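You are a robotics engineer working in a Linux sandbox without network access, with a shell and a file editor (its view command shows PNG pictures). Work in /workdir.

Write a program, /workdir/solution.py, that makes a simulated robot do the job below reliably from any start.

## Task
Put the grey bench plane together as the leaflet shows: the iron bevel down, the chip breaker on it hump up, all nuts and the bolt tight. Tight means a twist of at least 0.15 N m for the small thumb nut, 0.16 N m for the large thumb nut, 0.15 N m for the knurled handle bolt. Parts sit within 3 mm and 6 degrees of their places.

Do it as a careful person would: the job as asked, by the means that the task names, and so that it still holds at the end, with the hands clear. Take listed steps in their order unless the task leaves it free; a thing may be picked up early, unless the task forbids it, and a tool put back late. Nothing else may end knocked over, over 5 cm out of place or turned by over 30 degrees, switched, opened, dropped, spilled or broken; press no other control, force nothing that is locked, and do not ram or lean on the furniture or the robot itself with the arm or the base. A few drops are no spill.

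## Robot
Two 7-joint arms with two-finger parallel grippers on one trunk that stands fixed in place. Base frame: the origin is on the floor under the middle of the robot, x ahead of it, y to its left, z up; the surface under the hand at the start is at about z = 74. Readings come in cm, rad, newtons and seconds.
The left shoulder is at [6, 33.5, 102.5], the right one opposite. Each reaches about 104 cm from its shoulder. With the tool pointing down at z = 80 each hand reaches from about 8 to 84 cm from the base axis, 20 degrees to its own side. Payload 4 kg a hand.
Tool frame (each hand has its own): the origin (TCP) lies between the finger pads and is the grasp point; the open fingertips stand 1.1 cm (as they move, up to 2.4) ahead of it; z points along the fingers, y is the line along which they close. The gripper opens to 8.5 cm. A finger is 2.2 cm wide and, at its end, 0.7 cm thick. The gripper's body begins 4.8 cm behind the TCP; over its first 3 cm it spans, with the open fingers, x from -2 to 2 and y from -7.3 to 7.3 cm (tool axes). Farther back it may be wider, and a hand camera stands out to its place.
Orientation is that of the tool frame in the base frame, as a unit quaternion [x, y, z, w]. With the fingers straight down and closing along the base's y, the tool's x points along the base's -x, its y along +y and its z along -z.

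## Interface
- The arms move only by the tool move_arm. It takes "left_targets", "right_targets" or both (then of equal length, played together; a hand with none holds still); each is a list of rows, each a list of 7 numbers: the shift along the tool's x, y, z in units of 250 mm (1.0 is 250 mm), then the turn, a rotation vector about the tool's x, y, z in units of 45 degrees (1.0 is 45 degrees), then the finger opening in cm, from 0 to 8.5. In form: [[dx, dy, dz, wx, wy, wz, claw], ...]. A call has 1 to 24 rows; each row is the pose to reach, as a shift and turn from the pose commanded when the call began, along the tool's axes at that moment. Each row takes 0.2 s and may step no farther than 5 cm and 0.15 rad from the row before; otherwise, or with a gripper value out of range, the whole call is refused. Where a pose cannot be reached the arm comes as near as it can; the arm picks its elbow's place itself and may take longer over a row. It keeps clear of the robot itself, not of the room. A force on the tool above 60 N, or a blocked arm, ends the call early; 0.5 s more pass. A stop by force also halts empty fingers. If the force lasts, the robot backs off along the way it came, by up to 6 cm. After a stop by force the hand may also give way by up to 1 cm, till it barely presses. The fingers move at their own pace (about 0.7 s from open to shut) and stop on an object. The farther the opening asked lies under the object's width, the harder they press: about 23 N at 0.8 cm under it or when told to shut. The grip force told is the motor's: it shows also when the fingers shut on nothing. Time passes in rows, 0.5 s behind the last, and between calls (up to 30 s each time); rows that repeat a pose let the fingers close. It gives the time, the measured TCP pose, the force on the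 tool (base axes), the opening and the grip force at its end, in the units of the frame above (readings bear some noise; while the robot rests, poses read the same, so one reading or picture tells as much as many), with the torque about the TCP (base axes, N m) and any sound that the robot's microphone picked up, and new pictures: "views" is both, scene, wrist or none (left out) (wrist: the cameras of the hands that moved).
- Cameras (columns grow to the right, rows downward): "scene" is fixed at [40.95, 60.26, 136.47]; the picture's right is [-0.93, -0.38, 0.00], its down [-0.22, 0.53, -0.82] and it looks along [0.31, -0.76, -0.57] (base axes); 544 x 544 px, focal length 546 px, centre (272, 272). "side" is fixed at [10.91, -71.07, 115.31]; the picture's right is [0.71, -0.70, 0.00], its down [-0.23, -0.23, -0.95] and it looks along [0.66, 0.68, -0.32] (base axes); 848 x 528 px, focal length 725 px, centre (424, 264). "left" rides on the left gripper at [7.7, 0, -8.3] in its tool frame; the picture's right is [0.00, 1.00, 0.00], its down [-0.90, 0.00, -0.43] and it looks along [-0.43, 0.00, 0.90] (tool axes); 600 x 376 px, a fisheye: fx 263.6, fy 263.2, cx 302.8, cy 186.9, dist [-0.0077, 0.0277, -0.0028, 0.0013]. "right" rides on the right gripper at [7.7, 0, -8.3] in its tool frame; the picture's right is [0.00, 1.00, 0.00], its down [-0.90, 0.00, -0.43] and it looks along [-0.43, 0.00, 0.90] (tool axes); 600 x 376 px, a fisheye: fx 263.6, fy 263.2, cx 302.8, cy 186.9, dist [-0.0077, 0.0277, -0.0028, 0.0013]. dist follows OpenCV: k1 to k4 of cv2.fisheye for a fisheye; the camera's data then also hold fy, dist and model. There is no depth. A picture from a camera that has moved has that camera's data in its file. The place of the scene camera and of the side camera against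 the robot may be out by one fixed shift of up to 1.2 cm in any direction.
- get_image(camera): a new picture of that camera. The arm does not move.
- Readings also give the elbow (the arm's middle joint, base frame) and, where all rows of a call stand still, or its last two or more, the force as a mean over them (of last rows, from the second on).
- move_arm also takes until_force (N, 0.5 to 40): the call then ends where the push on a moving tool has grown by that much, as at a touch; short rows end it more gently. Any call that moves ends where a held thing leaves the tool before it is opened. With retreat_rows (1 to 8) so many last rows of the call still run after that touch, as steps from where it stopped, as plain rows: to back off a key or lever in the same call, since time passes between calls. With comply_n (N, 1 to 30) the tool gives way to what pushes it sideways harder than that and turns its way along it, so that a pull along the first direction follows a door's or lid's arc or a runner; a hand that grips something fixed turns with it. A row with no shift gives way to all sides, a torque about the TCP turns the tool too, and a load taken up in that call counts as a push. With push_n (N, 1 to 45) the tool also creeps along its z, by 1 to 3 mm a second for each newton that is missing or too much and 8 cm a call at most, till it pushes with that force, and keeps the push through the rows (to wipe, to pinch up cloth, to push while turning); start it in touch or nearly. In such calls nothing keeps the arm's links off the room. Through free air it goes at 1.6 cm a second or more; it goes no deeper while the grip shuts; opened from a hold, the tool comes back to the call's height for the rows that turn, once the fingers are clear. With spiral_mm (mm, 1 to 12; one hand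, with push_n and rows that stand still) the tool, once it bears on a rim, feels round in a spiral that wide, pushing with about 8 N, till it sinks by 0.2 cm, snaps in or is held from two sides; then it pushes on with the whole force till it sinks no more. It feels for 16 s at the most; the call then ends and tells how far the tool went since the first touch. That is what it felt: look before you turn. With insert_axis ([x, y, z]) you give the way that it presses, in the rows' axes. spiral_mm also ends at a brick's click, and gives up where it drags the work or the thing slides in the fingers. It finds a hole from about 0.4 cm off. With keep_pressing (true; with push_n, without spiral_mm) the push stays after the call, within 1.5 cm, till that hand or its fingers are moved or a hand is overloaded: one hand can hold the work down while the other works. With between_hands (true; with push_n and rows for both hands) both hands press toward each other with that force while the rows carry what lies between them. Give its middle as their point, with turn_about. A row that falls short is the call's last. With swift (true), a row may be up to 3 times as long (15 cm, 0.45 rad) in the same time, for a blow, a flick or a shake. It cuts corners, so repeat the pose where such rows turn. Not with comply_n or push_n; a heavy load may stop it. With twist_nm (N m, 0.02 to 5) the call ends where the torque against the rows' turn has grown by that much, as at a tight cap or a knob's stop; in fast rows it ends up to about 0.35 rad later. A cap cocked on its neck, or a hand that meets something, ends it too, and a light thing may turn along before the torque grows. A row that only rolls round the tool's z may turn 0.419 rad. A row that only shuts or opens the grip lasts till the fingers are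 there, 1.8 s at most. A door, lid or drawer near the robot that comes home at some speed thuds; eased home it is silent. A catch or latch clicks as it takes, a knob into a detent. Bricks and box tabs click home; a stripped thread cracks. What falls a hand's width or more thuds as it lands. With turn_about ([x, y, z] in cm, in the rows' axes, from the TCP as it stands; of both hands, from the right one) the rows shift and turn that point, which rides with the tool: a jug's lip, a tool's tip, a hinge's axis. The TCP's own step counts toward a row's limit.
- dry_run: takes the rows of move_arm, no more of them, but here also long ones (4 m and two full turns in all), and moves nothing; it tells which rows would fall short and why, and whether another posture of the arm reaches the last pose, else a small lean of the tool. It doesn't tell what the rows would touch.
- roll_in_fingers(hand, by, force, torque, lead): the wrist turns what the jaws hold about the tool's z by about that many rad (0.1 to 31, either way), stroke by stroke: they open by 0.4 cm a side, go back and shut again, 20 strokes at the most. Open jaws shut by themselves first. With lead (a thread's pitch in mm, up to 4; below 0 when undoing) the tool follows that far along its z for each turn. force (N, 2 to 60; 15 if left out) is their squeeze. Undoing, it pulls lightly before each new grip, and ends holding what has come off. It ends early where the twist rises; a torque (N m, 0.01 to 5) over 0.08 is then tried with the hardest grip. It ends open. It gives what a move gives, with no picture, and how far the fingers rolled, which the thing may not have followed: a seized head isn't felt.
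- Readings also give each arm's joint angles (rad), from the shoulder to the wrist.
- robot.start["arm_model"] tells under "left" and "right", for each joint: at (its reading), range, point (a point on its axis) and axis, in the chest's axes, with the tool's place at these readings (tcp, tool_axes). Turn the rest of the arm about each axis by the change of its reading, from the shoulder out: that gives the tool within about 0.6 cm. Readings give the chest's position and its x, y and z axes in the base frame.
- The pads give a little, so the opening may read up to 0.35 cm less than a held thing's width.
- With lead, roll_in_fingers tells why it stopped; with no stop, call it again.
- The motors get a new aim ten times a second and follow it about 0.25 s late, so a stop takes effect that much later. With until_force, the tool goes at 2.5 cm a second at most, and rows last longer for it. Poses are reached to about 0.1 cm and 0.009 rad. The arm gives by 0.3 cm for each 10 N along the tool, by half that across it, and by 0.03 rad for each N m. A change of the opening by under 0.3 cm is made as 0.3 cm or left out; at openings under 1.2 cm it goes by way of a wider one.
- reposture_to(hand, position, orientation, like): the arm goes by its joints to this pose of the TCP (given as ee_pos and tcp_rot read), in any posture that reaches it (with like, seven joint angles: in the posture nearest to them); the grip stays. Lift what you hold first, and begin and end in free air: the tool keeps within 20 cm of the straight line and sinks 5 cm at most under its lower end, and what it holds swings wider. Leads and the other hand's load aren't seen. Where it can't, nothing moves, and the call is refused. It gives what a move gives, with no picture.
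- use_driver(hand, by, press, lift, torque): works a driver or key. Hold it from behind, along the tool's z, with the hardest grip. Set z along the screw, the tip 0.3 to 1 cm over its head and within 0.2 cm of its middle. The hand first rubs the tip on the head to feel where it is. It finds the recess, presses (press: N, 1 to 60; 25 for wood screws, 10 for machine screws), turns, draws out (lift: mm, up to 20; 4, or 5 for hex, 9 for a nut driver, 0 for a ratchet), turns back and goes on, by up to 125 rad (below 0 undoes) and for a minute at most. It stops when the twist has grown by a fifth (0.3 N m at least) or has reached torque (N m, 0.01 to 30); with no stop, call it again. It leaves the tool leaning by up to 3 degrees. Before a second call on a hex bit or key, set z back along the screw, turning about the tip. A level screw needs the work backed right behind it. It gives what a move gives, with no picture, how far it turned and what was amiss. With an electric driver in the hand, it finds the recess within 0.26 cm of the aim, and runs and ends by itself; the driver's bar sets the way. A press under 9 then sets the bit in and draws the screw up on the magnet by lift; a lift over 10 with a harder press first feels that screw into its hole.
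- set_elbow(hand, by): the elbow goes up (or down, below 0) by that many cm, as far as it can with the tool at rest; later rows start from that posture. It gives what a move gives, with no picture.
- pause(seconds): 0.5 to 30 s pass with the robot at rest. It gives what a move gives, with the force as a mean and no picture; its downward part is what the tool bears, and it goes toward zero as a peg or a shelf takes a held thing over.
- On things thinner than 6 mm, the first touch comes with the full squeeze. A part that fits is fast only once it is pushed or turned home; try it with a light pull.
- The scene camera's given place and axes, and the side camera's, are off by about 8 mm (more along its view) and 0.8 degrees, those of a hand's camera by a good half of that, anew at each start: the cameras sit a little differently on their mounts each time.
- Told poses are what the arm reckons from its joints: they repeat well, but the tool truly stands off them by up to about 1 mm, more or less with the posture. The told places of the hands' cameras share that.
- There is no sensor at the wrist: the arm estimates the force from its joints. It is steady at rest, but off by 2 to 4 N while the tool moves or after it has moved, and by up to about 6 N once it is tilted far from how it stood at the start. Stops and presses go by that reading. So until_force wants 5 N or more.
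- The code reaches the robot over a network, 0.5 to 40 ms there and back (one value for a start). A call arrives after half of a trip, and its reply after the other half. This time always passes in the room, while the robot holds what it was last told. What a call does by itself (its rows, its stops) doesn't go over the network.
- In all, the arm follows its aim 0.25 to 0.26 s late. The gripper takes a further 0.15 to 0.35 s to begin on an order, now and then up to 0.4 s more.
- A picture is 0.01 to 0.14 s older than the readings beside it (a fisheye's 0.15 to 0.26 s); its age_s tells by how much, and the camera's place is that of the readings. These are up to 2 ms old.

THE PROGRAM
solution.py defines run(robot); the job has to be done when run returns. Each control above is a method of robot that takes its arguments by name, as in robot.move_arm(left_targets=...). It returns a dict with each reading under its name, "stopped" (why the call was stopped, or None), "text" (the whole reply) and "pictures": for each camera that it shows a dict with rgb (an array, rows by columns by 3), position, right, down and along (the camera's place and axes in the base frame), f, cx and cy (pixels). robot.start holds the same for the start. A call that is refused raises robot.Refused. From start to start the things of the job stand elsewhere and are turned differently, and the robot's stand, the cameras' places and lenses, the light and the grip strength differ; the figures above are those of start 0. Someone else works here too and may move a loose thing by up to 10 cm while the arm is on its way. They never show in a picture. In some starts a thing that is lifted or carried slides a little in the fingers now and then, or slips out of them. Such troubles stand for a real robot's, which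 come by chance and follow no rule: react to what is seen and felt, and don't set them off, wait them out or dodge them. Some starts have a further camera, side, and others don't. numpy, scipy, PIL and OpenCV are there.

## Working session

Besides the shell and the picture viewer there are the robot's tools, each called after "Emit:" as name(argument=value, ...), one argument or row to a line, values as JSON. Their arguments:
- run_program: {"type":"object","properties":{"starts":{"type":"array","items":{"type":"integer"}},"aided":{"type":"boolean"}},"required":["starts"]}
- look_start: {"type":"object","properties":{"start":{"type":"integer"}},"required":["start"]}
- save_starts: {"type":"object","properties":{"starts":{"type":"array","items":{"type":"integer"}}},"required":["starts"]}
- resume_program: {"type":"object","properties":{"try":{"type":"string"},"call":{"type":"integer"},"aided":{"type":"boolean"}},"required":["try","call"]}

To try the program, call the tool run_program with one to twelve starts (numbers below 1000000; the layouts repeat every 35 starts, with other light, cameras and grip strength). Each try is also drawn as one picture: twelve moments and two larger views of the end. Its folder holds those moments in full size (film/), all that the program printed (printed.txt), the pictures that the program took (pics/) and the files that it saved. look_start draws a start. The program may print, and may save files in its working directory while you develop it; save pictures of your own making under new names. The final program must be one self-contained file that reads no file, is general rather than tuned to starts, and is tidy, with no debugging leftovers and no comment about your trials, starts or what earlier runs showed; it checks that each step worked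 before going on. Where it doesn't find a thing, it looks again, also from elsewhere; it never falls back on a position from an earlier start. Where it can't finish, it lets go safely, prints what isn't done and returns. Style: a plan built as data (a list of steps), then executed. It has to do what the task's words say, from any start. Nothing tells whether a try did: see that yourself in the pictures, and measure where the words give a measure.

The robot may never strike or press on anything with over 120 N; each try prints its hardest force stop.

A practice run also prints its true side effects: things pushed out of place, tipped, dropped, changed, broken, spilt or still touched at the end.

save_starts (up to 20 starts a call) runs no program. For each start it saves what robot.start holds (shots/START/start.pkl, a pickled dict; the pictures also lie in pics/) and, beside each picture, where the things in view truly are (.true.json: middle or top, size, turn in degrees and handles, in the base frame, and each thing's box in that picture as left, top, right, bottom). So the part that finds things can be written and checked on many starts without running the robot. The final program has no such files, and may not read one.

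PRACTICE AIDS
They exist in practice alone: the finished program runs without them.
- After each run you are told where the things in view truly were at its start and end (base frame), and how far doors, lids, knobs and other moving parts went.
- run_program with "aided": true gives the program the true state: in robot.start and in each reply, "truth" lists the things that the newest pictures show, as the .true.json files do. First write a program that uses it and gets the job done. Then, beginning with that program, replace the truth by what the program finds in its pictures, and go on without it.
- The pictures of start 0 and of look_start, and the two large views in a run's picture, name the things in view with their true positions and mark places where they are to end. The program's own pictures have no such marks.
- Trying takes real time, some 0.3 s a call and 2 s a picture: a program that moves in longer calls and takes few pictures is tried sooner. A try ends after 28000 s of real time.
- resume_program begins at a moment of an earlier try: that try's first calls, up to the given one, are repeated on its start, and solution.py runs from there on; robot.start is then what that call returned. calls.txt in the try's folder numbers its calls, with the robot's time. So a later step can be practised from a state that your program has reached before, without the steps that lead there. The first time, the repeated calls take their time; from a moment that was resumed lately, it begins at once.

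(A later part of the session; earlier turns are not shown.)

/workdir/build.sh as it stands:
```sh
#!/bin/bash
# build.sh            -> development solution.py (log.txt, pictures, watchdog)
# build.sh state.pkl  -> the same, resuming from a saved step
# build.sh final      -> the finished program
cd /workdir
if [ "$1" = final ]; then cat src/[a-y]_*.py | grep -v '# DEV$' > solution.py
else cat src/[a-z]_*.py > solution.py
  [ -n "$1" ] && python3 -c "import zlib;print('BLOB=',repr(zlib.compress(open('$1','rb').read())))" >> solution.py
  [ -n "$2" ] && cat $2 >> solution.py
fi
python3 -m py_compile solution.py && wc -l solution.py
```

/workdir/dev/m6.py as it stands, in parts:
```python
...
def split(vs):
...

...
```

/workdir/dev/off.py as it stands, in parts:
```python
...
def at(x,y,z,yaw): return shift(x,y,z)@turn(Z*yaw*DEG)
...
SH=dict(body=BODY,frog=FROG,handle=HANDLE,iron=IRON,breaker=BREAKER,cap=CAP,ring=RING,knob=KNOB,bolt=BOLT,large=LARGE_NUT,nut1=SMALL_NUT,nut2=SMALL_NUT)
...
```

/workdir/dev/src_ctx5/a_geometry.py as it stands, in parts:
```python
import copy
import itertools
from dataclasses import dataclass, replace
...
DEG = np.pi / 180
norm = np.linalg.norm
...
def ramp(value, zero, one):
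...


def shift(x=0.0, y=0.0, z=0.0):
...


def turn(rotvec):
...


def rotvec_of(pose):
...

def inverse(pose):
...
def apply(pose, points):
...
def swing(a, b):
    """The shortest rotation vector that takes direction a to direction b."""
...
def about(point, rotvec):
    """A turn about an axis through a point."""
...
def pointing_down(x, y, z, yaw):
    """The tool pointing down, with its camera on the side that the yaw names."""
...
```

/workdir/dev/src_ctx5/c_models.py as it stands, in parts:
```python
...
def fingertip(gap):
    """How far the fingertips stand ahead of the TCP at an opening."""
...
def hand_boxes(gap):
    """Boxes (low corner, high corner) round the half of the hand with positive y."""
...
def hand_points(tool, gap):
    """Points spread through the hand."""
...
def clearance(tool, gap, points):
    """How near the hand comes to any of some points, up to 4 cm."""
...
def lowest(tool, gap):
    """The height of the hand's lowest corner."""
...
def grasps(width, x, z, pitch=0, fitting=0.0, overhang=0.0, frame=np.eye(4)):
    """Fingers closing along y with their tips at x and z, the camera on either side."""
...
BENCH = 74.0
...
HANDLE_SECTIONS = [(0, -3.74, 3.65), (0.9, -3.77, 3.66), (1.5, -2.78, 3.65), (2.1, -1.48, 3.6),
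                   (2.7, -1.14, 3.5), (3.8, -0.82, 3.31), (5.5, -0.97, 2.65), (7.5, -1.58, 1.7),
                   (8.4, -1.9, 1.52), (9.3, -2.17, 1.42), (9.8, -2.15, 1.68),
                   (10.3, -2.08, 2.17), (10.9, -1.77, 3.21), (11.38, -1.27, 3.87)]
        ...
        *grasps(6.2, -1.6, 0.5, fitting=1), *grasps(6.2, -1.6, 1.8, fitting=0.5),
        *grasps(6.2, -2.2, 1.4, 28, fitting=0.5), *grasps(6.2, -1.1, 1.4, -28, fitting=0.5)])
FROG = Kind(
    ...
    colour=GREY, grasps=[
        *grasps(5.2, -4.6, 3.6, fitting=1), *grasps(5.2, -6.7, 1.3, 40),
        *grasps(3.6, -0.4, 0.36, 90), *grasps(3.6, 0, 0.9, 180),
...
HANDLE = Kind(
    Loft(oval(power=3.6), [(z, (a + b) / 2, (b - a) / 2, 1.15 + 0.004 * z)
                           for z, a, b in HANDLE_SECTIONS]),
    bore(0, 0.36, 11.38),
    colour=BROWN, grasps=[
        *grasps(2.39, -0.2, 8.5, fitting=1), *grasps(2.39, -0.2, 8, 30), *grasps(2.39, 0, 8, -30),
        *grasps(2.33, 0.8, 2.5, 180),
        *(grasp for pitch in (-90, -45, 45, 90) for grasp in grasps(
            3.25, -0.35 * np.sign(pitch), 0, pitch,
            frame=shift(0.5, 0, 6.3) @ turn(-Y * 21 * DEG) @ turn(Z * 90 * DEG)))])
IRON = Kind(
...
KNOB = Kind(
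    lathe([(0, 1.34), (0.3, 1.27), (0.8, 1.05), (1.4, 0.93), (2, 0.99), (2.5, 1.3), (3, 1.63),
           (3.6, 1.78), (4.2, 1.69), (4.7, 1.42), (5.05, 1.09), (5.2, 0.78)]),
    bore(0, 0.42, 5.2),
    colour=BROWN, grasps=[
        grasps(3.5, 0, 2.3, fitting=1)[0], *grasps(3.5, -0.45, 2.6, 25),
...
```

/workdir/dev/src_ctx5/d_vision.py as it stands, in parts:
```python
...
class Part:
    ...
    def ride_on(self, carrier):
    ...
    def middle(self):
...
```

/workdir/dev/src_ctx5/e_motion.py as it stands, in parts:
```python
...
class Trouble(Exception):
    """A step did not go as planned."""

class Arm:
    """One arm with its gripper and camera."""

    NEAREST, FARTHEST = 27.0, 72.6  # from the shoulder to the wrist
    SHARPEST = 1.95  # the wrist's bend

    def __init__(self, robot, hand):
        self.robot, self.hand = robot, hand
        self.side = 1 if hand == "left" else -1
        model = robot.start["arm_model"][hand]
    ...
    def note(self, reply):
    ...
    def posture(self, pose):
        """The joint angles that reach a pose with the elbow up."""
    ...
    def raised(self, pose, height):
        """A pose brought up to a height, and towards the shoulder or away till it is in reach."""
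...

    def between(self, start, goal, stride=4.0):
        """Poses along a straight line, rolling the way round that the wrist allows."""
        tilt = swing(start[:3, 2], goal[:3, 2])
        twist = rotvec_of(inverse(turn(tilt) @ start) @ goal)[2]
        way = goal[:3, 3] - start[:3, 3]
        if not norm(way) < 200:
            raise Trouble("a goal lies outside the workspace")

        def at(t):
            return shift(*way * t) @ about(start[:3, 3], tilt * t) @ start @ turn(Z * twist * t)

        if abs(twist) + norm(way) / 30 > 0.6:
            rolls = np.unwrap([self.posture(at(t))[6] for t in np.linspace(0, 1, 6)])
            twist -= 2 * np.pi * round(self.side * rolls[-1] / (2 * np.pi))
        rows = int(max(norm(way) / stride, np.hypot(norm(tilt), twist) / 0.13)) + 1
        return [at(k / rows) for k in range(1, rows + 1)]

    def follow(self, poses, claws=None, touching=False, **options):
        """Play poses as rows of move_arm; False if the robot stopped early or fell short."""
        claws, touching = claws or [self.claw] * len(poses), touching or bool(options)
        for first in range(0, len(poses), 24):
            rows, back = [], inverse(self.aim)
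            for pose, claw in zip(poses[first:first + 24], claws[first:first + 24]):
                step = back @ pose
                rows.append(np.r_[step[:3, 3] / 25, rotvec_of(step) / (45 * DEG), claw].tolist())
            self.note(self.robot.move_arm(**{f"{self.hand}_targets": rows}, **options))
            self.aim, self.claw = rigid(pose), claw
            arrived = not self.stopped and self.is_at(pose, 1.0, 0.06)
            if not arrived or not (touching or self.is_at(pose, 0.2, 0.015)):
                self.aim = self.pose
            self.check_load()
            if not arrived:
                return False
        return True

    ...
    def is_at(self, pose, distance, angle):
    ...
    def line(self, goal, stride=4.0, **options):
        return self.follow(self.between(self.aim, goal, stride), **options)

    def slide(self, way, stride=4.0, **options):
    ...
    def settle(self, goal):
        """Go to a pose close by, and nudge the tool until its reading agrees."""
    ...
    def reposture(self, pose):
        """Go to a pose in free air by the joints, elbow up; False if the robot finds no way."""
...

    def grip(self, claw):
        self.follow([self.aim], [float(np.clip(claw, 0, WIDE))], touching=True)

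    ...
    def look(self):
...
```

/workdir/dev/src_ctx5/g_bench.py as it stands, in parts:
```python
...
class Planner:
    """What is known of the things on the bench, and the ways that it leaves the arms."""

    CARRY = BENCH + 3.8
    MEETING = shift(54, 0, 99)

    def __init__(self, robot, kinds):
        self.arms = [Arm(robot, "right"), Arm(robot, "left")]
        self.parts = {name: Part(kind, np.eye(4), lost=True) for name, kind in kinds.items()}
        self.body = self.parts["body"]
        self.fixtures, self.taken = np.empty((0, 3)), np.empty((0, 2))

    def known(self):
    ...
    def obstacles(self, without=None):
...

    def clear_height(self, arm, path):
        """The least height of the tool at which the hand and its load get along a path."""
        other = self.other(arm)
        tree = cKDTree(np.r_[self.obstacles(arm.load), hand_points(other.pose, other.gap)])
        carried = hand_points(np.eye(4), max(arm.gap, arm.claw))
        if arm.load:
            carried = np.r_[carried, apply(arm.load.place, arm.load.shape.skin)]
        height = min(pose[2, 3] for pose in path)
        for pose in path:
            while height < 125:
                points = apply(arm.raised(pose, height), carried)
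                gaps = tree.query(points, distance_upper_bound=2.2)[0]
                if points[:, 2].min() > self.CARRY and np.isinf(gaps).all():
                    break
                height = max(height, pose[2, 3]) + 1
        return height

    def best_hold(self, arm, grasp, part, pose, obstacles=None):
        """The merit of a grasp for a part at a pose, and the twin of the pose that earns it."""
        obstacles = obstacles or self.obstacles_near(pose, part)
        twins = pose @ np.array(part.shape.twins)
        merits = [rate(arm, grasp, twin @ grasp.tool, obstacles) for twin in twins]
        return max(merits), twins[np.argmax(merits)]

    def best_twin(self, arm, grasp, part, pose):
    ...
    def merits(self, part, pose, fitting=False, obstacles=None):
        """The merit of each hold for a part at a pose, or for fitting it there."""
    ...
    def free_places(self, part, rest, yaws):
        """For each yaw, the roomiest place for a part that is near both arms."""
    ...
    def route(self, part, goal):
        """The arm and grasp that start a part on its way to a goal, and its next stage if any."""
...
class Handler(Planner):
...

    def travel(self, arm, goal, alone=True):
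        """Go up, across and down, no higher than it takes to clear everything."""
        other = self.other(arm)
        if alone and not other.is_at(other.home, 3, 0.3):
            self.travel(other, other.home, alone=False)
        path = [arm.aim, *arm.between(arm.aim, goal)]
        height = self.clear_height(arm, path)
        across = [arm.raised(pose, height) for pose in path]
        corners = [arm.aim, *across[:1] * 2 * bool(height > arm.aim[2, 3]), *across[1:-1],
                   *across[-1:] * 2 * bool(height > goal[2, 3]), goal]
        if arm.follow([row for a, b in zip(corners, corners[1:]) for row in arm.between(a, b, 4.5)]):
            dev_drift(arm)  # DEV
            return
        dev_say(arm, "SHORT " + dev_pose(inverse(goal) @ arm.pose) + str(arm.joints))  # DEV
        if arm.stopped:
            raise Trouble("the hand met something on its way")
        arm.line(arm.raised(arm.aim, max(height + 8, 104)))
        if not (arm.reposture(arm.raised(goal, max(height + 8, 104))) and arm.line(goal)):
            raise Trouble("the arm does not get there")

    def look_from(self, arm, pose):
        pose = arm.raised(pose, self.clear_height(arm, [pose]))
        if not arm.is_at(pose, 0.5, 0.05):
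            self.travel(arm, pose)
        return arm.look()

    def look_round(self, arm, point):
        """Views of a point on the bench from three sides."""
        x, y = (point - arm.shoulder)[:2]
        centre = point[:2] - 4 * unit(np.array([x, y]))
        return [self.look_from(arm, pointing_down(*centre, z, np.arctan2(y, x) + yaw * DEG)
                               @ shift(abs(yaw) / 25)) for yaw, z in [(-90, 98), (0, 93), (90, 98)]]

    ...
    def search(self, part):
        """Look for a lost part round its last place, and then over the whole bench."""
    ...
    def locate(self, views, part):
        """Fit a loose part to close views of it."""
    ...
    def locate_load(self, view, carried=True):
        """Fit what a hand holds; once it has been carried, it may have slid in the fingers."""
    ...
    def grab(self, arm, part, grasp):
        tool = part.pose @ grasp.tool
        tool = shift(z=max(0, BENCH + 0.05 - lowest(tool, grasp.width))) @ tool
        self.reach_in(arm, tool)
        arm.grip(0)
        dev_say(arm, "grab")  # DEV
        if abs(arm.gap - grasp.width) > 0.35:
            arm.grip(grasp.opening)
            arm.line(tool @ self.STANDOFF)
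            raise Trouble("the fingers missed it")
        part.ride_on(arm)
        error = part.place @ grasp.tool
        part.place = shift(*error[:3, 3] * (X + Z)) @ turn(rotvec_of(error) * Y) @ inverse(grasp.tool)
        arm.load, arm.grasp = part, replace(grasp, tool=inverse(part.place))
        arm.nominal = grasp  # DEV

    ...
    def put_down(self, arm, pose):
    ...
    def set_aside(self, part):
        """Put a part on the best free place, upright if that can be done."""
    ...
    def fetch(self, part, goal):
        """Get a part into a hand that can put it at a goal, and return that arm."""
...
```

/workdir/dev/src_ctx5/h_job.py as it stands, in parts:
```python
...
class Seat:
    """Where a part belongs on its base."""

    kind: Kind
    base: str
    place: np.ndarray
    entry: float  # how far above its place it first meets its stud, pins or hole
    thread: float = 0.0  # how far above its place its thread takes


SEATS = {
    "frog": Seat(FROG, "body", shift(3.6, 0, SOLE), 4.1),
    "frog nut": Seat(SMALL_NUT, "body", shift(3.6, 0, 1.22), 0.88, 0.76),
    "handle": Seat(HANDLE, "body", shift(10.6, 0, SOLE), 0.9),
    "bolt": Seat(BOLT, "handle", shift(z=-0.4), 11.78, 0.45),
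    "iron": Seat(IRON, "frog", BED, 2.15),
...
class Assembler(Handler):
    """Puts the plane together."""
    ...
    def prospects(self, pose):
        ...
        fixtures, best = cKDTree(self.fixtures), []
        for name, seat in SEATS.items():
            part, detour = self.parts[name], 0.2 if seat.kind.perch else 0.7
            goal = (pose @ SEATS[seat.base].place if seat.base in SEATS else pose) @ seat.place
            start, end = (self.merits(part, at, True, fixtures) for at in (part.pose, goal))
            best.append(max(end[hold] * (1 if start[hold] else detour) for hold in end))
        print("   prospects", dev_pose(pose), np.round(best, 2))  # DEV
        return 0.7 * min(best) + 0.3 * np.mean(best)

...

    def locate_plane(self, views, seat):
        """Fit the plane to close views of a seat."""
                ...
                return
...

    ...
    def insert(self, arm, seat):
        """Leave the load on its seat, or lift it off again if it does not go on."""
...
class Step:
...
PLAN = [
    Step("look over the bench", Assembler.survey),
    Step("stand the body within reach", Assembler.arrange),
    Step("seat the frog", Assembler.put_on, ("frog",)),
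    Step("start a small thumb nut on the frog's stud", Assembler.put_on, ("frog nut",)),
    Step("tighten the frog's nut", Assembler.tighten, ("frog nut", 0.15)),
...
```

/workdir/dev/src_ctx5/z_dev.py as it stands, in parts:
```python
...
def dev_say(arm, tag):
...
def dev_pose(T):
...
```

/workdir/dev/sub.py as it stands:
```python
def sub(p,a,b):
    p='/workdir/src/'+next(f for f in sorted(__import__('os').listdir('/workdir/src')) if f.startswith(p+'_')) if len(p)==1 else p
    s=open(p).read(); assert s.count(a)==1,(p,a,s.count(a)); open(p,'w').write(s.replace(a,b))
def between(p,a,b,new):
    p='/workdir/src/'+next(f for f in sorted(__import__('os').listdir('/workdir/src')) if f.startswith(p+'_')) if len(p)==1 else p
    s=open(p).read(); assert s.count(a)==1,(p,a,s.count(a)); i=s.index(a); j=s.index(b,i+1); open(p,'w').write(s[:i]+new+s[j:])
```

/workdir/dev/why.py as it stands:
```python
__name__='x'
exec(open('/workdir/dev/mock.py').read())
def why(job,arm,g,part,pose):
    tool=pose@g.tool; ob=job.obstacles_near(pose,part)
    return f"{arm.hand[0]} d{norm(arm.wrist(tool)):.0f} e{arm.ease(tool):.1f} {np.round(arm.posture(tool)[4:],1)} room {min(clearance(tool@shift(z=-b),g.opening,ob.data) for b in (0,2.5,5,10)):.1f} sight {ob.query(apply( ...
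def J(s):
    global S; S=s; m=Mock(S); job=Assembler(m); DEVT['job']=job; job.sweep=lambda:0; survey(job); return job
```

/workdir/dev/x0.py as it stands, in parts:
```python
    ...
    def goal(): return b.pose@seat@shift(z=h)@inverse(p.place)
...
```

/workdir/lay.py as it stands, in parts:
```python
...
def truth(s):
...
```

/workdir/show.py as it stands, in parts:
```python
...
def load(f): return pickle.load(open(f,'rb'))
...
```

```bash
cd /workdir && cat > /tmp/e.py <<'E'
exec(open('/workdir/dev/sub.py').read())
between('e','    def between(self','    def follow(self','''    def course(self, goal):
        """Poses from here to a goal, rolled and righted in the way that the wrist takes best."""
        def strain(path):
            joints = np.unwrap([self.joints, *map(self.posture, path)], axis=0)
            return np.abs(np.diff(joints, axis=0)).sum() + 5 * (np.abs(joints) - 2.8).clip(0).sum()

        paths = [[self.aim, *between(self.aim, goal, 3.0, laps)] for laps in (0, 1, -1)]
        paths += [[about(pose[:3, 3], share * swing(pose[:3, 2], -Z)) @ pose
                   for pose, share in arch(path)] for path in paths]
        return min(paths, key=strain)

''')
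sub('e','''class Arm:
''','''def between(start, goal, stride, laps=0):
    """Poses along a straight line, in steps that a row can take, with whole rolls added."""
    way, tilt = (goal - start)[:3, 3], swing(start[:3, 2], goal[:3, 2])
    twist = rotvec_of(inverse(turn(tilt) @ start) @ goal)[2] + 2 * np.pi * laps
    if not norm(way) < 200:
        raise Trouble("a goal lies outside the workspace")
    rows = int(max(norm(way) / stride, np.hypot(norm(tilt), twist) / 0.13)) + 1
    return [shift(*way * t) @ about(start[:3, 3], tilt * t) @ start @ turn(Z * twist * t)
            for t in np.arange(1, rows + 1) / rows]


def arch(path):
    """Each pose of a path with a share that is 0 at both ends and 1 in the middle."""
    return zip(path, np.sin(np.linspace(0, np.pi, len(path))))


class Arm:
''')
sub('e','self.follow(self.between(self.aim, goal, stride), **options)','self.follow(between(self.aim, goal, stride), **options)')
sub('e','''    def grip(self, claw):''','''    def lift_elbow(self):
        with contextlib.suppress(self.robot.Refused):
            self.note(self.robot.set_elbow(hand=self.hand, by=30))
        self.aim = self.pose

    def grip(self, claw):''')
sub('a','import copy\n','import contextlib\nimport copy\n')
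between('g','    def clear_height(self','    def best_hold(self','''    def headroom(self, arm):
        """A function that gives the least height of a pose at which hand and load are clear."""
        def cells(points):
            return tuple(np.clip(np.rint(2 * points[:, :2]).astype(int) + (0, 160), 0, 319).T)

        other, relief = self.other(arm), np.full((320, 320), self.CARRY - self.BERTH)
        points = np.r_[self.obstacles(arm.load), hand_points(other.pose, other.gap)]
        np.maximum.at(relief, cells(points), points[:, 2])
        dome = self.BERTH ** 2 - np.sum(np.mgrid[-2:2.1:0.5, -2:2.1:0.5] ** 2, 0)
        relief = ndimage.grey_dilation(relief, footprint=dome > 0, structure=np.sqrt(dome.clip(0)))
        carried = hand_points(np.eye(4), max(arm.gap, arm.claw))
        if arm.load:
            carried = np.r_[carried, apply(arm.load.place, arm.load.shape.skin)]

        def least_height(pose):
            height = 0
            for _ in range(2):
                trial = arm.raised(pose, height)
                placed = apply(trial, carried)
                height = max(height, trial[2, 3] + np.max(relief[cells(placed)] - placed[:, 2]))
            return min(height, 125)

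        return least_height

    def path(self, arm, goal):
        """Poses from over the hand to over a goal; a load goes low, and round things if it can."""
        course, least_height = arm.course(goal), self.headroom(arm)

        def lifted(poses, lead):
            heights = ndimage.maximum_filter1d(list(map(least_height, poses)), 2 * lead + 1)
            return list(map(arm.raised, poses, heights))

        def risk(poses):
            middles = np.array([apply(pose @ arm.load.place, arm.load.shape.middle) for pose in poses])
            room = clutter.query(middles[:, :2])[0] - arm.load.shape.radius / 2
            exposure = middles[:, 2] - BENCH + 12 * ramp(room, 5, 0)
            return norm(np.diff(middles[:, :2], axis=0), axis=1) @ exposure[1:]

        if not arm.load:
            return lifted(course, 4)
        clutter = cKDTree(np.r_[self.taken, self.obstacles(arm.load)[:, :2]])
        across, low = np.cross(Z, (goal - arm.aim)[:3, 3]), min(goal[2, 3], arm.aim[2, 3])
        return min((lifted([shift(*across * bow * share + Z * (low - pose[2, 3])) @ pose
                            for pose, share in arch(course)], 1)
                    for bow in self.BOWS[:None if norm(across) > 15 else 1]), key=risk)

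''')
sub('g','''    CARRY = BENCH + 3.8
''','''    CARRY = BENCH + 3.8  # clears whatever is too low to have been mapped
    BERTH = 2.2
    BOWS = (0, 0.1, -0.1, 0.2, -0.2, 0.35, -0.35)
''')
between('g','    def travel(self','    def look_round(self','''    def travel(self, arm, goal, alone=True):
        """Go up, across and down; an arm that falls short tries again from a better posture."""
        other = self.other(arm)
        if alone and not other.is_at(other.home, 3, 0.3):
            self.travel(other, other.home, alone=False)
        for attempt in range(3):
            first, *middle, last = self.path(arm, goal)
            corners = [arm.aim, *[first] * 2 * bool(first[2, 3] > arm.aim[2, 3] + 0.1), *middle,
                       *[last] * 2 * bool(last[2, 3] > goal[2, 3] + 0.1), goal]
            if arm.follow([row for a, b in zip(corners, corners[1:])
                           for row in between(a, b, 3.2 if arm.load else 4.5)]):
                return
            dev_say(arm, "SHORT " + dev_pose(inverse(goal) @ arm.pose) + str(arm.joints) + str(arm.posture(arm.pose)))  # DEV
            if arm.stopped:
                raise Trouble("the hand met something on its way")
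            if attempt:
                arm.line(arm.raised(arm.aim, max(self.headroom(arm)(arm.aim) + 8, 100)))
                arm.reposture(arm.raised(goal, max(self.headroom(arm)(goal) + 8, 100)))
            arm.lift_elbow()
        raise Trouble("the arm does not get there")

    def look_from(self, arm, pose):
        pose = arm.raised(pose, self.headroom(arm)(pose))
        if not arm.is_at(pose, 0.5, 0.05):
            self.travel(arm, pose)
        return arm.look()

''')
E
python3 /tmp/e.py; grep -n "clear_height\|\.between" src/*; cat > /tmp/t.py <<'E'
exec(open('/workdir/dev/off.py').read())
P=np.argwhere(HANDLE.voxels&~ndimage.binary_erosion(HANDLE.voxels))*.1+HANDLE.low
P=np.r_[HANDLE.points]
for z0 in (6.3,6.8,7.1,7.4,7.7):
  for ang in (15,18,21,24):
    out=[]
    x0=np.interp(z0,[s[0] for s in HANDLE_SECTIONS],[(s[1]+s[2])/2 for s in HANDLE_SECTIONS])
    for pitch in (90,45,135):
        g=grasps(3.4,-.35,0,pitch,frame=shift(x0,0,z0)@turn(-Y*ang*DEG)@turn(Z*90*DEG))[0]
        q=apply(inverse(g.tool),P); tip=fingertip(3.4); m=(abs(q[:,0])<1.1)&(q[:,2]<tip)&(q[:,2]>tip-3.75)
        out.append((round(q[m,1].min(),2),round(q[m,1].max(),2)))
    print(z0,round(x0,2),ang,*[f'{a} {b} w{b-a:.2f} |' for a,b in out])
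E
python3 /tmp/t.py; grep "grab" runs/027_start69/log.txt | head -8; grep route runs/027_start69/log.txt | head
```

```text
6.3 0.53 15 -1.76 1.78 w3.54 | -1.76 1.71 w3.47 | -2.15 1.94 w4.09 |
6.3 0.53 18 -1.82 1.7 w3.52 | -1.73 1.73 w3.46 | -2.29 1.81 w4.10 |
6.3 0.53 21 -1.91 1.65 w3.56 | -1.81 1.89 w3.70 | -2.53 1.69 w4.22 |
6.3 0.53 24 -1.97 1.66 w3.63 | -1.84 2.17 w4.01 | -2.79 1.61 w4.40 |
6.8 0.33 15 -1.66 1.73 w3.39 | -1.74 2.12 w3.86 | -1.8 1.93 w3.73 |
6.8 0.33 18 -1.66 1.68 w3.34 | -1.63 2.47 w4.10 | -1.96 1.8 w3.76 |
6.8 0.33 21 -1.76 1.68 w3.44 | -1.67 3.37 w5.04 | -2.19 1.69 w3.88 |
6.8 0.33 24 -1.81 1.76 w3.57 | -1.7 4.49 w6.19 | -2.33 1.63 w3.96 |
7.1 0.22 15 -1.63 1.73 w3.36 | -1.71 2.91 w4.62 | -1.73 1.93 w3.66 |
7.1 0.22 18 -1.62 1.66 w3.28 | -1.61 3.8 w5.41 | -1.85 1.8 w3.65 |
7.1 0.22 21 -1.68 1.75 w3.43 | -1.64 4.53 w6.17 | -2.03 1.68 w3.71 |
7.1 0.22 24 -1.76 1.85 w3.61 | -1.69 4.97 w6.66 | -2.15 1.7 w3.85 |
7.4 0.1 15 -1.63 1.7 w3.33 | -1.69 3.87 w5.56 | -1.63 1.91 w3.54 |
7.4 0.1 18 -1.59 1.75 w3.34 | -1.59 4.57 w6.16 | -1.75 1.78 w3.53 |
7.4 0.1 21 -1.65 1.84 w3.49 | -1.62 4.84 w6.46 | -1.92 1.7 w3.62 |
7.4 0.1 24 -1.71 1.89 w3.60 | -1.66 5.06 w6.72 | -2.11 1.78 w3.89 |
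7.7 0.0 15 -1.65 1.76 w3.41 | -1.68 4.57 w6.25 | -1.6 1.85 w3.45 |
7.7 0.0 18 -1.59 1.84 w3.43 | -1.59 4.78 w6.37 | -1.71 1.74 w3.45 |
7.7 0.0 21 -1.64 1.96 w3.60 | -1.61 4.92 w6.53 | -1.84 1.78 w3.62 |
7.7 0.0 24 -1.72 2.16 w3.88 | -1.64 5.02 w6.66 | -2.02 1.86 w3.88 |
   168s grab F [1.7 0.6 2.7] gap 3.68 24.0
   194s grab F [ 1.6 -0.8  2. ] gap 3.68 23.7
   216s grab F [1.9 1.8 1.1] gap 3.68 24.0
   243s grab F [2.2 1.6 1.6] gap 3.68 23.5
   268s grab F [ 2.7 -0.3  2.5] gap 3.68 23.6
   292s grab F [ 3.4 -0.3  2.8] gap 3.68 23.8
```

```bash
cd /workdir && cat > /tmp/e.py <<'E'
exec(open('/workdir/dev/sub.py').read())
sub('c','''        *(grasp for pitch in (-90, -45, 45, 90) for grasp in grasps(
            3.25, -0.35 * np.sign(pitch), 0, pitch,
            frame=shift(0.5, 0, 6.3) @ turn(-Y * 21 * DEG) @ turn(Z * 90 * DEG)))])''','''        *(grasp for pitch in (-85, -55, 55, 85) for grasp in grasps(
            3.45, -0.55 * np.sign(pitch), abs(pitch) / 50, pitch,
            frame=shift(0.85, 0, 5.15) @ turn(-Y * 16.5 * DEG) @ turn(Z * 90 * DEG)))])''')
E
python3 /tmp/e.py; cat > dev/gcheck.py <<'E'
exec(open('/workdir/dev/off.py').read())
for n,K in SH.items():
    if n=='nut2' or (len(sys.argv)>1 and n not in sys.argv): continue
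    P=np.r_[K.points,np.argwhere(K.voxels&~ndimage.binary_erosion(K.voxels))*.1+K.low]
    for i,g in enumerate(K.grasps):
        q=apply(inverse(g.tool),P); tip=fingertip(g.width); m=(abs(q[:,0])<1.1)&(q[:,2]<tip)&(q[:,2]>tip-3.75)
        lo,hi=q[m,1].min(),q[m,1].max(); c=q[m&(abs(q[:,1])>min(-lo,hi)-.06)]
        def pen(gap):
            b=hand_boxes(gap)[2:]; a=np.c_[q[:,0],abs(q[:,1]),q[:,2]]
            return np.maximum(b[:,:1]-a,a-b[:,1:]).max(2).min()
        print(n,i,f'w {g.width} model {lo:.2f} {hi:.2f} contact x {c[:,0].min():.1f}..{c[:,0].max():.1f} depth {tip-c[:,2].max():.1f}..{tip-c[:,2].min():.1f} links {pen(g.width):.2f} open {min(clearance(g.tool@shift(z=-b),g.opening,P) for b in np.arange(0,6,.5)):.2f}')
E
python3 dev/gcheck.py handle frog body large
```

```text
body 0 w 6.2 model -3.10 3.10 contact x -1.1..1.1 depth 0.0..3.6 links 0.03 open 0.50
body 1 w 6.2 model -3.10 3.10 contact x -1.1..1.1 depth 0.0..3.6 links 0.03 open 0.50
body 2 w 6.2 model -3.10 3.10 contact x -1.1..1.1 depth 0.0..2.3 links 1.07 open 0.50
body 3 w 6.2 model -3.10 3.10 contact x -1.1..1.1 depth 0.0..2.3 links 1.07 open 0.50
body 4 w 6.2 model -3.10 3.10 contact x -1.1..1.1 depth 0.0..2.2 links 1.61 open 0.50
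body 5 w 6.2 model -3.10 3.10 contact x -1.1..1.1 depth 0.0..2.2 links 1.61 open 0.50
body 6 w 6.2 model -3.10 3.10 contact x -1.1..1.1 depth 0.0..3.7 links -0.00 open 0.50
body 7 w 6.2 model -3.10 3.10 contact x -1.1..1.1 depth 0.0..3.7 links -0.35 open 0.00
frog 0 w 5.2 model -2.60 2.60 contact x -1.1..1.1 depth 0.0..2.8 links 0.94 open 0.75
frog 1 w 5.2 model -2.60 2.60 contact x -1.1..1.1 depth 0.0..2.8 links 0.94 open 0.75
frog 2 w 5.2 model -2.60 2.60 contact x -1.1..1.1 depth 0.0..3.7 links -0.58 open 0.00
frog 3 w 5.2 model -2.60 2.60 contact x -1.1..1.1 depth 0.0..3.7 links -0.58 open 0.00
frog 4 w 3.6 model -1.80 1.80 contact x -0.4..0.4 depth 0.1..1.8 links 2.00 open 0.75
frog 5 w 3.6 model -1.80 1.80 contact x -0.4..0.4 depth 0.1..1.8 links 2.00 open 0.75
frog 6 w 3.6 model -1.80 1.80 contact x -1.1..1.1 depth 0.2..0.9 links 2.90 open 0.75
frog 7 w 3.6 model -1.80 1.80 contact x -1.1..1.1 depth 0.2..0.9 links 2.90 open 0.75
frog 8 w 0.72 model -0.36 0.36 contact x -1.1..1.0 depth 0.0..1.8 links 1.65 open 0.75
frog 9 w 0.72 model -0.36 0.36 contact x -1.1..1.1 depth 0.0..1.8 links 1.65 open 0.75
frog 10 w 0.72 model -0.36 0.36 contact x -1.1..1.1 depth 0.0..2.3 links 1.46 open 0.75
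frog 11 w 0.72 model -0.36 0.36 contact x -1.1..1.1 depth 0.0..2.3 links 1.46 open 0.75
frog 12 w 0.72 model -0.36 0.36 contact x -1.1..1.1 depth 0.0..2.3 links 1.46 open 0.75
frog 13 w 0.72 model -0.36 0.36 contact x -1.1..1.1 depth 0.0..2.3 links 1.46 open 0.75
frog 14 w 0.72 model -0.36 0.36 contact x -1.1..1.1 depth 0.1..1.8 links 1.65 open 0.75
frog 15 w 0.72 model -0.36 0.36 contact x -1.1..1.1 depth 0.1..1.8 links 1.65 open 0.75
handle 0 w 2.39 model -1.19 1.19 contact x -1.1..1.1 depth 0.1..2.9 links 0.92 open 0.75
handle 1 w 2.39 model -1.19 1.19 contact x -1.1..1.1 depth 0.1..2.9 links 0.92 open 0.75
handle 2 w 2.39 model -1.19 1.19 contact x -1.1..1.1 depth 0.0..3.7 links 0.00 open 0.62
handle 3 w 2.39 model -1.19 1.19 contact x -1.1..1.1 depth 0.0..3.7 links 0.00 open 0.62
handle 4 w 2.39 model -1.19 1.19 contact x -0.9..1.1 depth 0.0..2.9 links 0.37 open 0.76
handle 5 w 2.39 model -1.19 1.19 contact x -1.1..0.9 depth 0.0..2.9 links 0.37 open 0.76
handle 6 w 2.33 model -1.16 1.16 contact x -1.1..1.1 depth 0.0..2.5 links 1.30 open 0.76
handle 7 w 2.33 model -1.16 1.16 contact x -1.1..1.1 depth 0.0..2.5 links 1.30 open 0.76
handle 8 w 3.45 model -1.66 1.69 contact x -1.1..1.1 depth 0.0..1.2 links 1.77 open 0.77
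handle 9 w 3.45 model -1.69 1.66 contact x -1.1..1.1 depth 0.0..1.2 links 1.77 open 0.77
handle 10 w 3.45 model -1.74 1.71 contact x -1.1..1.1 depth 0.0..1.8 links 0.44 open 0.71
handle 11 w 3.45 model -1.71 1.74 contact x -1.1..1.1 depth 0.0..1.8 links 0.44 open 0.71
handle 12 w 3.45 model -1.74 1.71 contact x -1.1..1.1 depth 0.0..1.8 links 0.44 open 0.71
handle 13 w 3.45 model -1.71 1.74 contact x -1.1..1.1 depth 0.0..1.8 links 0.44 open 0.71
handle 14 w 3.45 model -1.66 1.69 contact x -1.1..1.1 depth 0.0..1.2 links 1.77 open 0.77
handle 15 w 3.45 model -1.69 1.66 contact x -1.1..1.1 depth 0.0..1.2 links 1.77 open 0.77
large 0 w 3.15 model -1.58 1.58 contact x -0.4..0.4 depth 0.2..1.2 links 2.65 open 0.74
large 1 w 3.15 model -1.58 1.58 contact x -0.3..0.8 depth 0.0..1.0 links 2.32 open 0.74
large 2 w 3.15 model -1.58 1.58 contact x -0.8..0.3 depth 0.0..1.0 links 2.32 open 0.74
large 3 w 3.15 model -1.58 1.58 contact x -0.3..0.9 depth 0.0..0.9 links 2.04 open 0.74
large 4 w 3.15 model -1.58 1.58 contact x -0.9..0.3 depth 0.0..0.9 links 2.04 open 0.74
large 5 w 3.15 model -1.58 1.58 contact x -0.5..0.5 depth 0.4..1.2 links 1.42 open 0.74
large 6 w 3.15 model -1.58 1.58 contact x -0.5..0.5 depth 0.4..1.2 links 1.42 open 0.74
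large 7 w 3.15 model -1.58 1.58 contact x -1.0..0.1 depth 0.0..0.7 links 2.26 open 0.74
large 8 w 3.15 model -1.58 1.58 contact x -0.1..1.0 depth 0.0..0.7 links 2.26 open 0.74
large 9 w 1.64 model -0.82 0.82 contact x -0.3..0.2 depth 0.0..0.4 links 3.42 open 0.16
```

```bash
cd /workdir && cat > /tmp/e.py <<'E'
exec(open('/workdir/dev/sub.py').read())
sub('c','*grasps(5.2, -6.7, 1.3, 40)','*grasps(5.2, -5.5, 3.4, 40), *grasps(5.2, -5.4, 1.3, -40)')
sub('c','*grasps(6.2, -1.1, 1.4, -28, fitting=0.5)])','grasps(6.2, -1.1, 1.4, -28, fitting=0.5)[0]])')
sub('g','if abs(arm.gap - grasp.width) > 0.35:','if not -0.35 < arm.gap - grasp.width < 0.45:')
sub('h','''        for name, seat in SEATS.items():
            part, detour = self.parts[name], 0.2 if seat.kind.perch else 0.7
            goal = (pose @ SEATS[seat.base].place if seat.base in SEATS else pose) @ seat.place
            start, end = (self.merits(part, at, True, fixtures) for at in (part.pose, goal))
''','''        for name, seat in SEATS.items():
            part, detour = self.parts[name], 0.2 if seat.kind.perch else 0.7
            start, end = (self.merits(part, at, True, fixtures)
                          for at in (part.pose, pose @ seat.on_body))
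''')
sub('h','''    thread: float = 0.0  # how far above its place its thread takes
''','''    thread: float = 0.0  # how far above its place its thread takes

    @property
    def on_body(self):
        return SEATS[self.base].place @ self.place if self.base in SEATS else self.place
''')
sub('h','''    def locate_plane(self''','''    def clear_site(self):
        """Set aside the parts that the plane would keep the hands from once it has grown."""
        plane = self.body.points
        for name, seat in SEATS.items():
            part = self.parts[name]
            if not (part.lost or part.carrier or seat.kind.perch):
                now, later = (max(self.merits(part, part.pose, obstacles=cKDTree(points)).values())
                              for points in (self.obstacles(part), np.r_[self.fixtures, plane]))
                if later < min(0.5 * now, 0.3):
                    with contextlib.suppress(Trouble):
                        self.set_aside(part)
            plane = np.r_[plane, apply(self.body.pose @ seat.on_body, seat.kind.skin)]

    def locate_plane(self''')
sub('h','''    Step("seat the frog",''','''    Step("clear the bench round the body", Assembler.clear_site),
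    Step("seat the frog",''')
E
python3 /tmp/e.py
cat > dev/drop.py <<'E'

# ---- drop-test harness
DROP = dict(armed=None); RNG = np.random.default_rng(1)
_follow = Arm.follow
def follow(self, poses, claws=None, touching=False, **options):
    if DROP['armed'] is not None and self.load and not claws and not options and len(poses) > 7 and norm((poses[-1] - poses[0])[:2, 3]) > 8:
        k = int(2 + DROP['armed'] * (min(len(poses), 24) - 5)); DROP['armed'] = None
        poses = poses[:k + 3]; claws = [self.claw] * k + [min(8.5, self.gap + 1.5)] * (len(poses) - k)
        print('   FORCED DROP at', dev_pose(poses[k + 1] @ self.load.place))
    return _follow(self, poses, claws, touching, **options)
Arm.follow = follow
def drop_test(job, name, state):
    part, seat = job.parts[name], SEATS[name]; goal = job.body.pose @ seat.on_body
    arm = job.fetch(part, goal)
    twin = job.best_twin(arm, arm.grasp, part, goal)
    if state['tilt'] and not state.get('done'):
        state['done'] = True
        spot = next(job.free_places(job.parts['knob'], KNOB.rests[0], [0]))
        tool = pointing_down(*spot[:2, 3], 0, 0) @ turn(Y * state['tilt'] * DEG)
        tool = shift(*(spot[:3, 3] - apply(tool @ part.place, part.shape.middle)) * (X + Y)) @ tool
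        job.travel(arm, arm.raised(tool, job.headroom(arm)(shift(z=80) @ tool) - 2)); arm.grip(arm.gap + 2)
    if not state.get('done'): state['done'] = True; DROP['armed'] = state['at']
    job.look_from(arm, twin @ shift(z=seat.entry + 2) @ inverse(part.place) @ shift(0, 6.5, -1.5))
    DROP['armed'] = None
    job.locate_load(arm.look()); print('Trying RECOVERED', name, round(DEVT['time']))
    if name == 'bolt':
        job.travel(arm, shift(z=1.5) @ state['home'] @ inverse(part.place) if 0 else arm.aim)
    else: job.set_aside(part)
def plate_test(job, name, variants):
    part, seat = job.parts[name], SEATS[name]; goal = job.body.pose @ seat.on_body
    if part.lost: job.search(part)
    if part.pose[2, 3] > 75:
        arm = job.fetch(part, goal); DROP['hold'] = arm, part.shape.grasps.index(arm.nominal)
        place = next(job.free_places(part, part.shape.rests[0], [-90]))
        job.put_down(arm, shift(z=0.65) @ place); part.pose = place
    arm, gi = DROP['hold']
    while variants:
        back, claw = variants.pop(0); print('   VARIANT', name, back, claw)
        grasp = grasps(5.1, 2.5 if name == 'iron' else 1.1, 0.0, fitting=1)[gi]
        arm.claw = 5.8
        views = [job.look_from(arm, part.pose @ grasp.tool @ shift(0, 6, -11))]; job.locate(views, part)
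        job.travel(arm, part.pose @ grasp.tool @ job.STANDOFF); views.append(arm.look()); job.locate(views, part)
        place = part.pose; tool = place @ grasp.tool
        arm.settle(tool @ shift(z=-0.8)); arm.line(tool @ shift(z=0.6), 0.1, until_force=6)
        dev_say(arm, 'touch ' + dev_pose(inverse(tool) @ arm.pose) + f' tip {lowest(arm.pose, arm.gap):.2f}')
        arm.line(arm.aim @ shift(z=-back), touching=True); dev_say(arm, 'backed ' + dev_pose(inverse(tool) @ arm.pose))
        arm.grip(claw); dev_say(arm, 'closed ' + dev_pose(inverse(tool) @ arm.pose) + f' tip {lowest(arm.pose, arm.gap):.2f}')
        part.ride_on(arm); arm.load, arm.grasp, arm.nominal = part, replace(grasp, tool=inverse(part.place)), grasp
        arm.slide(1.5 * Z, 0.5); job.locate_load(arm.look()); dev_say(arm, 'lifted')
        arm.slide(6 * Z, 2.0); top = arm.aim
        arm.line(top @ turn(Y * 45 * DEG * (1 - 2 * gi) * -1)); arm.line(top @ shift(0, 6, 0), 3.0); arm.line(top @ turn(Y * 45 * DEG * (1 - 2 * gi))); job.locate_load(arm.look()); arm.line(top)
        job.locate_load(arm.look()); dev_say(arm, 'HELD')
        job.put_down(arm, place)
def D(name, at=0.5, tilt=0): return Step('drop ' + name, drop_test, (name, dict(at=at, tilt=tilt)))
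def choose(robot, plans):
    b = next(t for t in robot.start['truth'] if 'body' in t['name'])['centre']
    key = min(plans, key=lambda k: norm(np.subtract(k, b[:2]))); PLAN[2:] = plans[key]
_run = run
def run(robot): choose(robot, PLANS); _run(robot)
E
python3 - <<'E'
import sys; sys.path.insert(0,'/workdir')
from lay import truth
for s in range(35):
    b=next(t for t in truth(s) if 'body' in t['name']); print(s,b['centre'][:2],b['yaw'],end='; ')
E
cat runs/027_start50/log.txt | grep -m1 "body plane"; (OMP_NUM_THREADS=1 python3 dev/mock.py 15 & OMP_NUM_THREADS=1 python3 dev/mock.py 18; wait)
```

```text
0 [66.0, -6.0] -90.0; 1 [60.2, -5.8] 73.0; 2 [47.5, -3.7] -104.0; 3 [58.1, -2.9] 173.0; 4 [61.0, 9.0] -90.0; 5 [51.5, 4.8] -101.0; 6 [60.5, -1.4] -178.0; 7 [50.7, 17.4] -90.0; 8 [69.7, -4.2] -59.0; 9 [62.3, 21.0] -3.0; 10 [68.6, 13.7] -95.0; 11 [55.5, 11.9] -91.0; 12 [66.4, 6.7] -3.0; 13 [62.4, -5.4] -87.0; 14 [50.2, -3.1] -102.0; 15 [64.2, -9.8] 75.0; 16 [59.7, 6.3] -18.0; 17 [67.6, -0.2] 179.0; 18 [62.2, 2.9] -74.0; 19 [56.9, -4.8] -92.0; 20 [69.8, -2.4] -83.0; 21 [62.9, 4.3] -97.0; 22 [63.4, 4.8] -12.0; 23 [68.4, 14.6] 88.0; 24 [55.3, 7.7] -88.0; 25 [55.4, -3.8] -78.0; 26 [64.7, 7.1] -91.0; 27 [55.1, 6.0] -95.0; 28 [76.7, 12.1] 88.0; 29 [50.6, -0.6] -93.0; 30 [71.6, 5.3] -94.0; 31 [48.4, -0.2] -82.0; 32 [60.9, -5.9] -17.0; 33 [46.7, 11.4] -179.0; 34 [48.9, 20.1] -11.0;    196s v27 body plane  s=0.92 [61.37 -5.60 74.03|0.1 -0.0 -90.3] err [-0.03 -0.    0.04] tilt 0 yaw -90.0
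18  73s sim 846 pics 109 ease 0.1 R0:0.3 L0:0.9 R0:1.0 R1:0.4 L0:0.6 L0:0.5 L0:0.2 L0:0.6 L2:0.1> L0:0.2 R6:0.3> L0:0.9 L0:0.9 arcs [0.9, 2.3, 1.5, 2.3]
15  77s sim 846 pics 109 ease -0.5 R0:0.9 R0:0.3 R0:0.8 R0:1.0 R0:0.8 L0:0.7 L0:0.4 L0:0.2 L0:0.2 R2:0.1> R0:0.2 R3:0.4> R0:0.9 R0:0.8 arcs [0.9, 2.3, 1.6, 2.3]
```

```bash
cd /workdir && cat >> dev/drop.py <<'E'
def rest_test(job, name, index, state):
    part, seat = job.parts[name], SEATS[name]; goal = job.body.pose @ seat.on_body
    if not state.get('done'):
        place = next(job.free_places(part, part.shape.rests[index], [state['yaw']]))
        job.merits = lambda part, pose, fitting=False, obstacles=None: Planner.merits(job, part, pose, False, obstacles)
        try: arm = job.fetch(part, place)
        finally: del job.merits
        job.put_down(arm, place); state['done'] = True; print('   POSED', name, index)
    arm = job.fetch(part, goal); arm.slide(3 * Z); job.locate_load(arm.look()); print('Trying RECOVERED', name, round(DEVT['time']))
    job.set_aside(part)
def P(name, index, yaw=0): return Step(f'rest {name} {index}', rest_test, (name, index, dict(yaw=yaw)))
E
cat > /tmp/t.py <<'E'
exec(open('/workdir/dev/off.py').read())
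for n,K in SH.items(): print(n,[(i,np.round(-r[2,:3],2).tolist(),round(apply(r,K.middle)[2],1)) for i,r in enumerate(K.rests)])
E
python3 /tmp/t.py
cat > dev/cover.py <<'E'
# how often can a dropped part be routed?  cover.py layouts...
exec(open('/workdir/dev/why.py').read())
rng=np.random.default_rng(0)
for s in map(int,sys.argv[1:]):
    with contextlib.redirect_stdout(io.StringIO()): job=J(s)
    for name,seat in SEATS.items():
        part=job.parts[name]; goal=job.body.pose@seat.on_body; home=part.pose; out=[]
        for i,rest in enumerate(part.shape.rests):
            if name=='bolt' and i==0: continue
            res=[]
            for k in range(3):
                for _ in range(50):
                    xy=(home+(goal-home)*rng.uniform(.1,1))[:2,3]+rng.normal(0,3,2)
                    part.pose=shift(*xy,BENCH)@turn(Z*rng.uniform(0,6.3))@rest
                    d=cKDTree(job.obstacles(part)[:,:2]).query(part.points[:,:2])[0].min()
                    if d>.3: break
                o=io.StringIO(); t=time.time()
                with contextlib.redirect_stdout(o):
                    try: job.route(part,goal)
                    except Trouble: pass
                l=o.getvalue().split(); a,b=map(float,l[3].split('*'))
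                res.append(f"{l[2]}:{a:.1f}*{b:.2f}"+('^' if l[-1].startswith('True') else '>' if l[-1].endswith('False)') else '')+(f'(d{d:.1f} x{xy[0]:.0f} ideal {l[5]})' if a*b<.005 else ''))
            out.append(f'r{i} '+' '.join(res))
        print(s,name,' | '.join(out),flush=True)
        part.carrier,part.place=job.parts[seat.base],seat.place
E
cat > /tmp/x.py <<'E'
V1 = [(0.1, 0), (0.0, 0), (0.2, 0), (0.1, 4.5), (0.1, 4.75)]
PLANS = {(55.5, 11.9): [Step('plates iron', plate_test, ('iron', list(V1))), Step('plates brk', plate_test, ('breaker', list(V1)))],
         (51.5, 4.8): [D('handle'), D('handle', tilt=45), D('bolt')],
         (62.4, -5.4): [D('knob'), D('knob', tilt=50), D('frog nut'), D('frog nut', tilt=55), P('frog nut', 1)],
         (50.7, 17.4): [D('frog'), D('ring'), D('large nut'), P('large nut', 1), P('frog', 2)]}
E
cat dev/drop.py /tmp/x.py > /tmp/extra.py; ./build.sh "" /tmp/extra.py
```

```text
body [(0, [-0.0, -0.0, -1.0], np.float64(3.6)), (1, [-0.0, 1.0, 0.0], np.float64(3.1)), (2, [-0.0, -1.0, 0.0], np.float64(3.1)), (3, [0.22, -0.24, 0.94], np.float64(0.8)), (4, [0.22, 0.24, 0.94], np.float64(0.8))]
frog [(0, [-0.0, -0.0, -1.0], np.float64(3.5)), (1, [-0.0, -1.0, 0.0], np.float64(2.6)), (2, [-0.0, 1.0, 0.0], np.float64(2.6)), (3, [-0.52, -0.68, 0.52], np.float64(3.0)), (4, [-0.52, 0.68, 0.52], np.float64(3.0)), (5, [-0.94, -0.0, 0.35], np.float64(4.1)), (6, [0.76, -0.0, 0.65], np.float64(2.4))]
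handle [(0, [-0.0, -0.0, -1.0], np.float64(5.7)), (1, [-0.0, -1.0, -0.0], np.float64(1.2)), (2, [-0.0, 1.0, -0.0], np.float64(1.2)), (3, [0.0, -0.0, 1.0], np.float64(5.7))]
iron [(0, [-0.0, -0.0, -1.0], np.float64(0.1)), (1, [0.0, -0.0, 1.0], np.float64(0.1))]
breaker [(0, [-0.0, -0.0, -1.0], np.float64(0.3)), (1, [0.03, -0.0, 1.0], np.float64(0.1))]
cap [(0, [-0.0, -0.0, -1.0], np.float64(0.4)), (1, [0.0, -0.0, 1.0], np.float64(0.4)), (2, [0.22, -0.98, 0.0], np.float64(2.1)), (3, [0.22, 0.98, 0.0], np.float64(2.1))]
ring [(0, [-0.0, -0.0, -1.0], np.float64(0.4)), (1, [0.0, -0.0, 1.0], np.float64(0.4)), (2, [1.0, -0.0, -0.0], np.float64(1.6))]
knob [(0, [-0.0, -0.0, -1.0], np.float64(2.6)), (1, [0.99, -0.0, -0.12], np.float64(1.6)), (2, [0.0, -0.0, 1.0], np.float64(2.6))]
bolt [(0, [-0.0, -0.0, -1.0], np.float64(6.6)), (1, [1.0, -0.0, -0.07], np.float64(0.7)), (2, [0.0, -0.0, 1.0], np.float64(6.6))]
large [(0, [-0.0, -0.0, -1.0], np.float64(0.7)), (1, [0.0, -0.0, 1.0], np.float64(0.7)), (2, [1.0, -0.0, -0.0], np.float64(1.6))]
nut1 [(0, [-0.0, -0.0, -1.0], np.float64(0.9)), (1, [0.0, -0.0, 1.0], np.float64(0.9)), (2, [1.0, -0.0, -0.0], np.float64(1.0))]
nut2 [(0, [-0.0, -0.0, -1.0], np.float64(0.9)), (1, [0.0, -0.0, 1.0], np.float64(0.9)), (2, [1.0, -0.0, -0.0], np.float64(1.0))]
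2057 solution.py
```

```bash
cd /workdir; (OMP_NUM_THREADS=1 nohup python3 dev/cover.py 5 13 > /tmp/cover1.txt 2>&1 &) ; (OMP_NUM_THREADS=1 nohup python3 dev/cover.py 11 30 > /tmp/cover2.txt 2>&1 &); sleep 8
```

```text
(no output)
```

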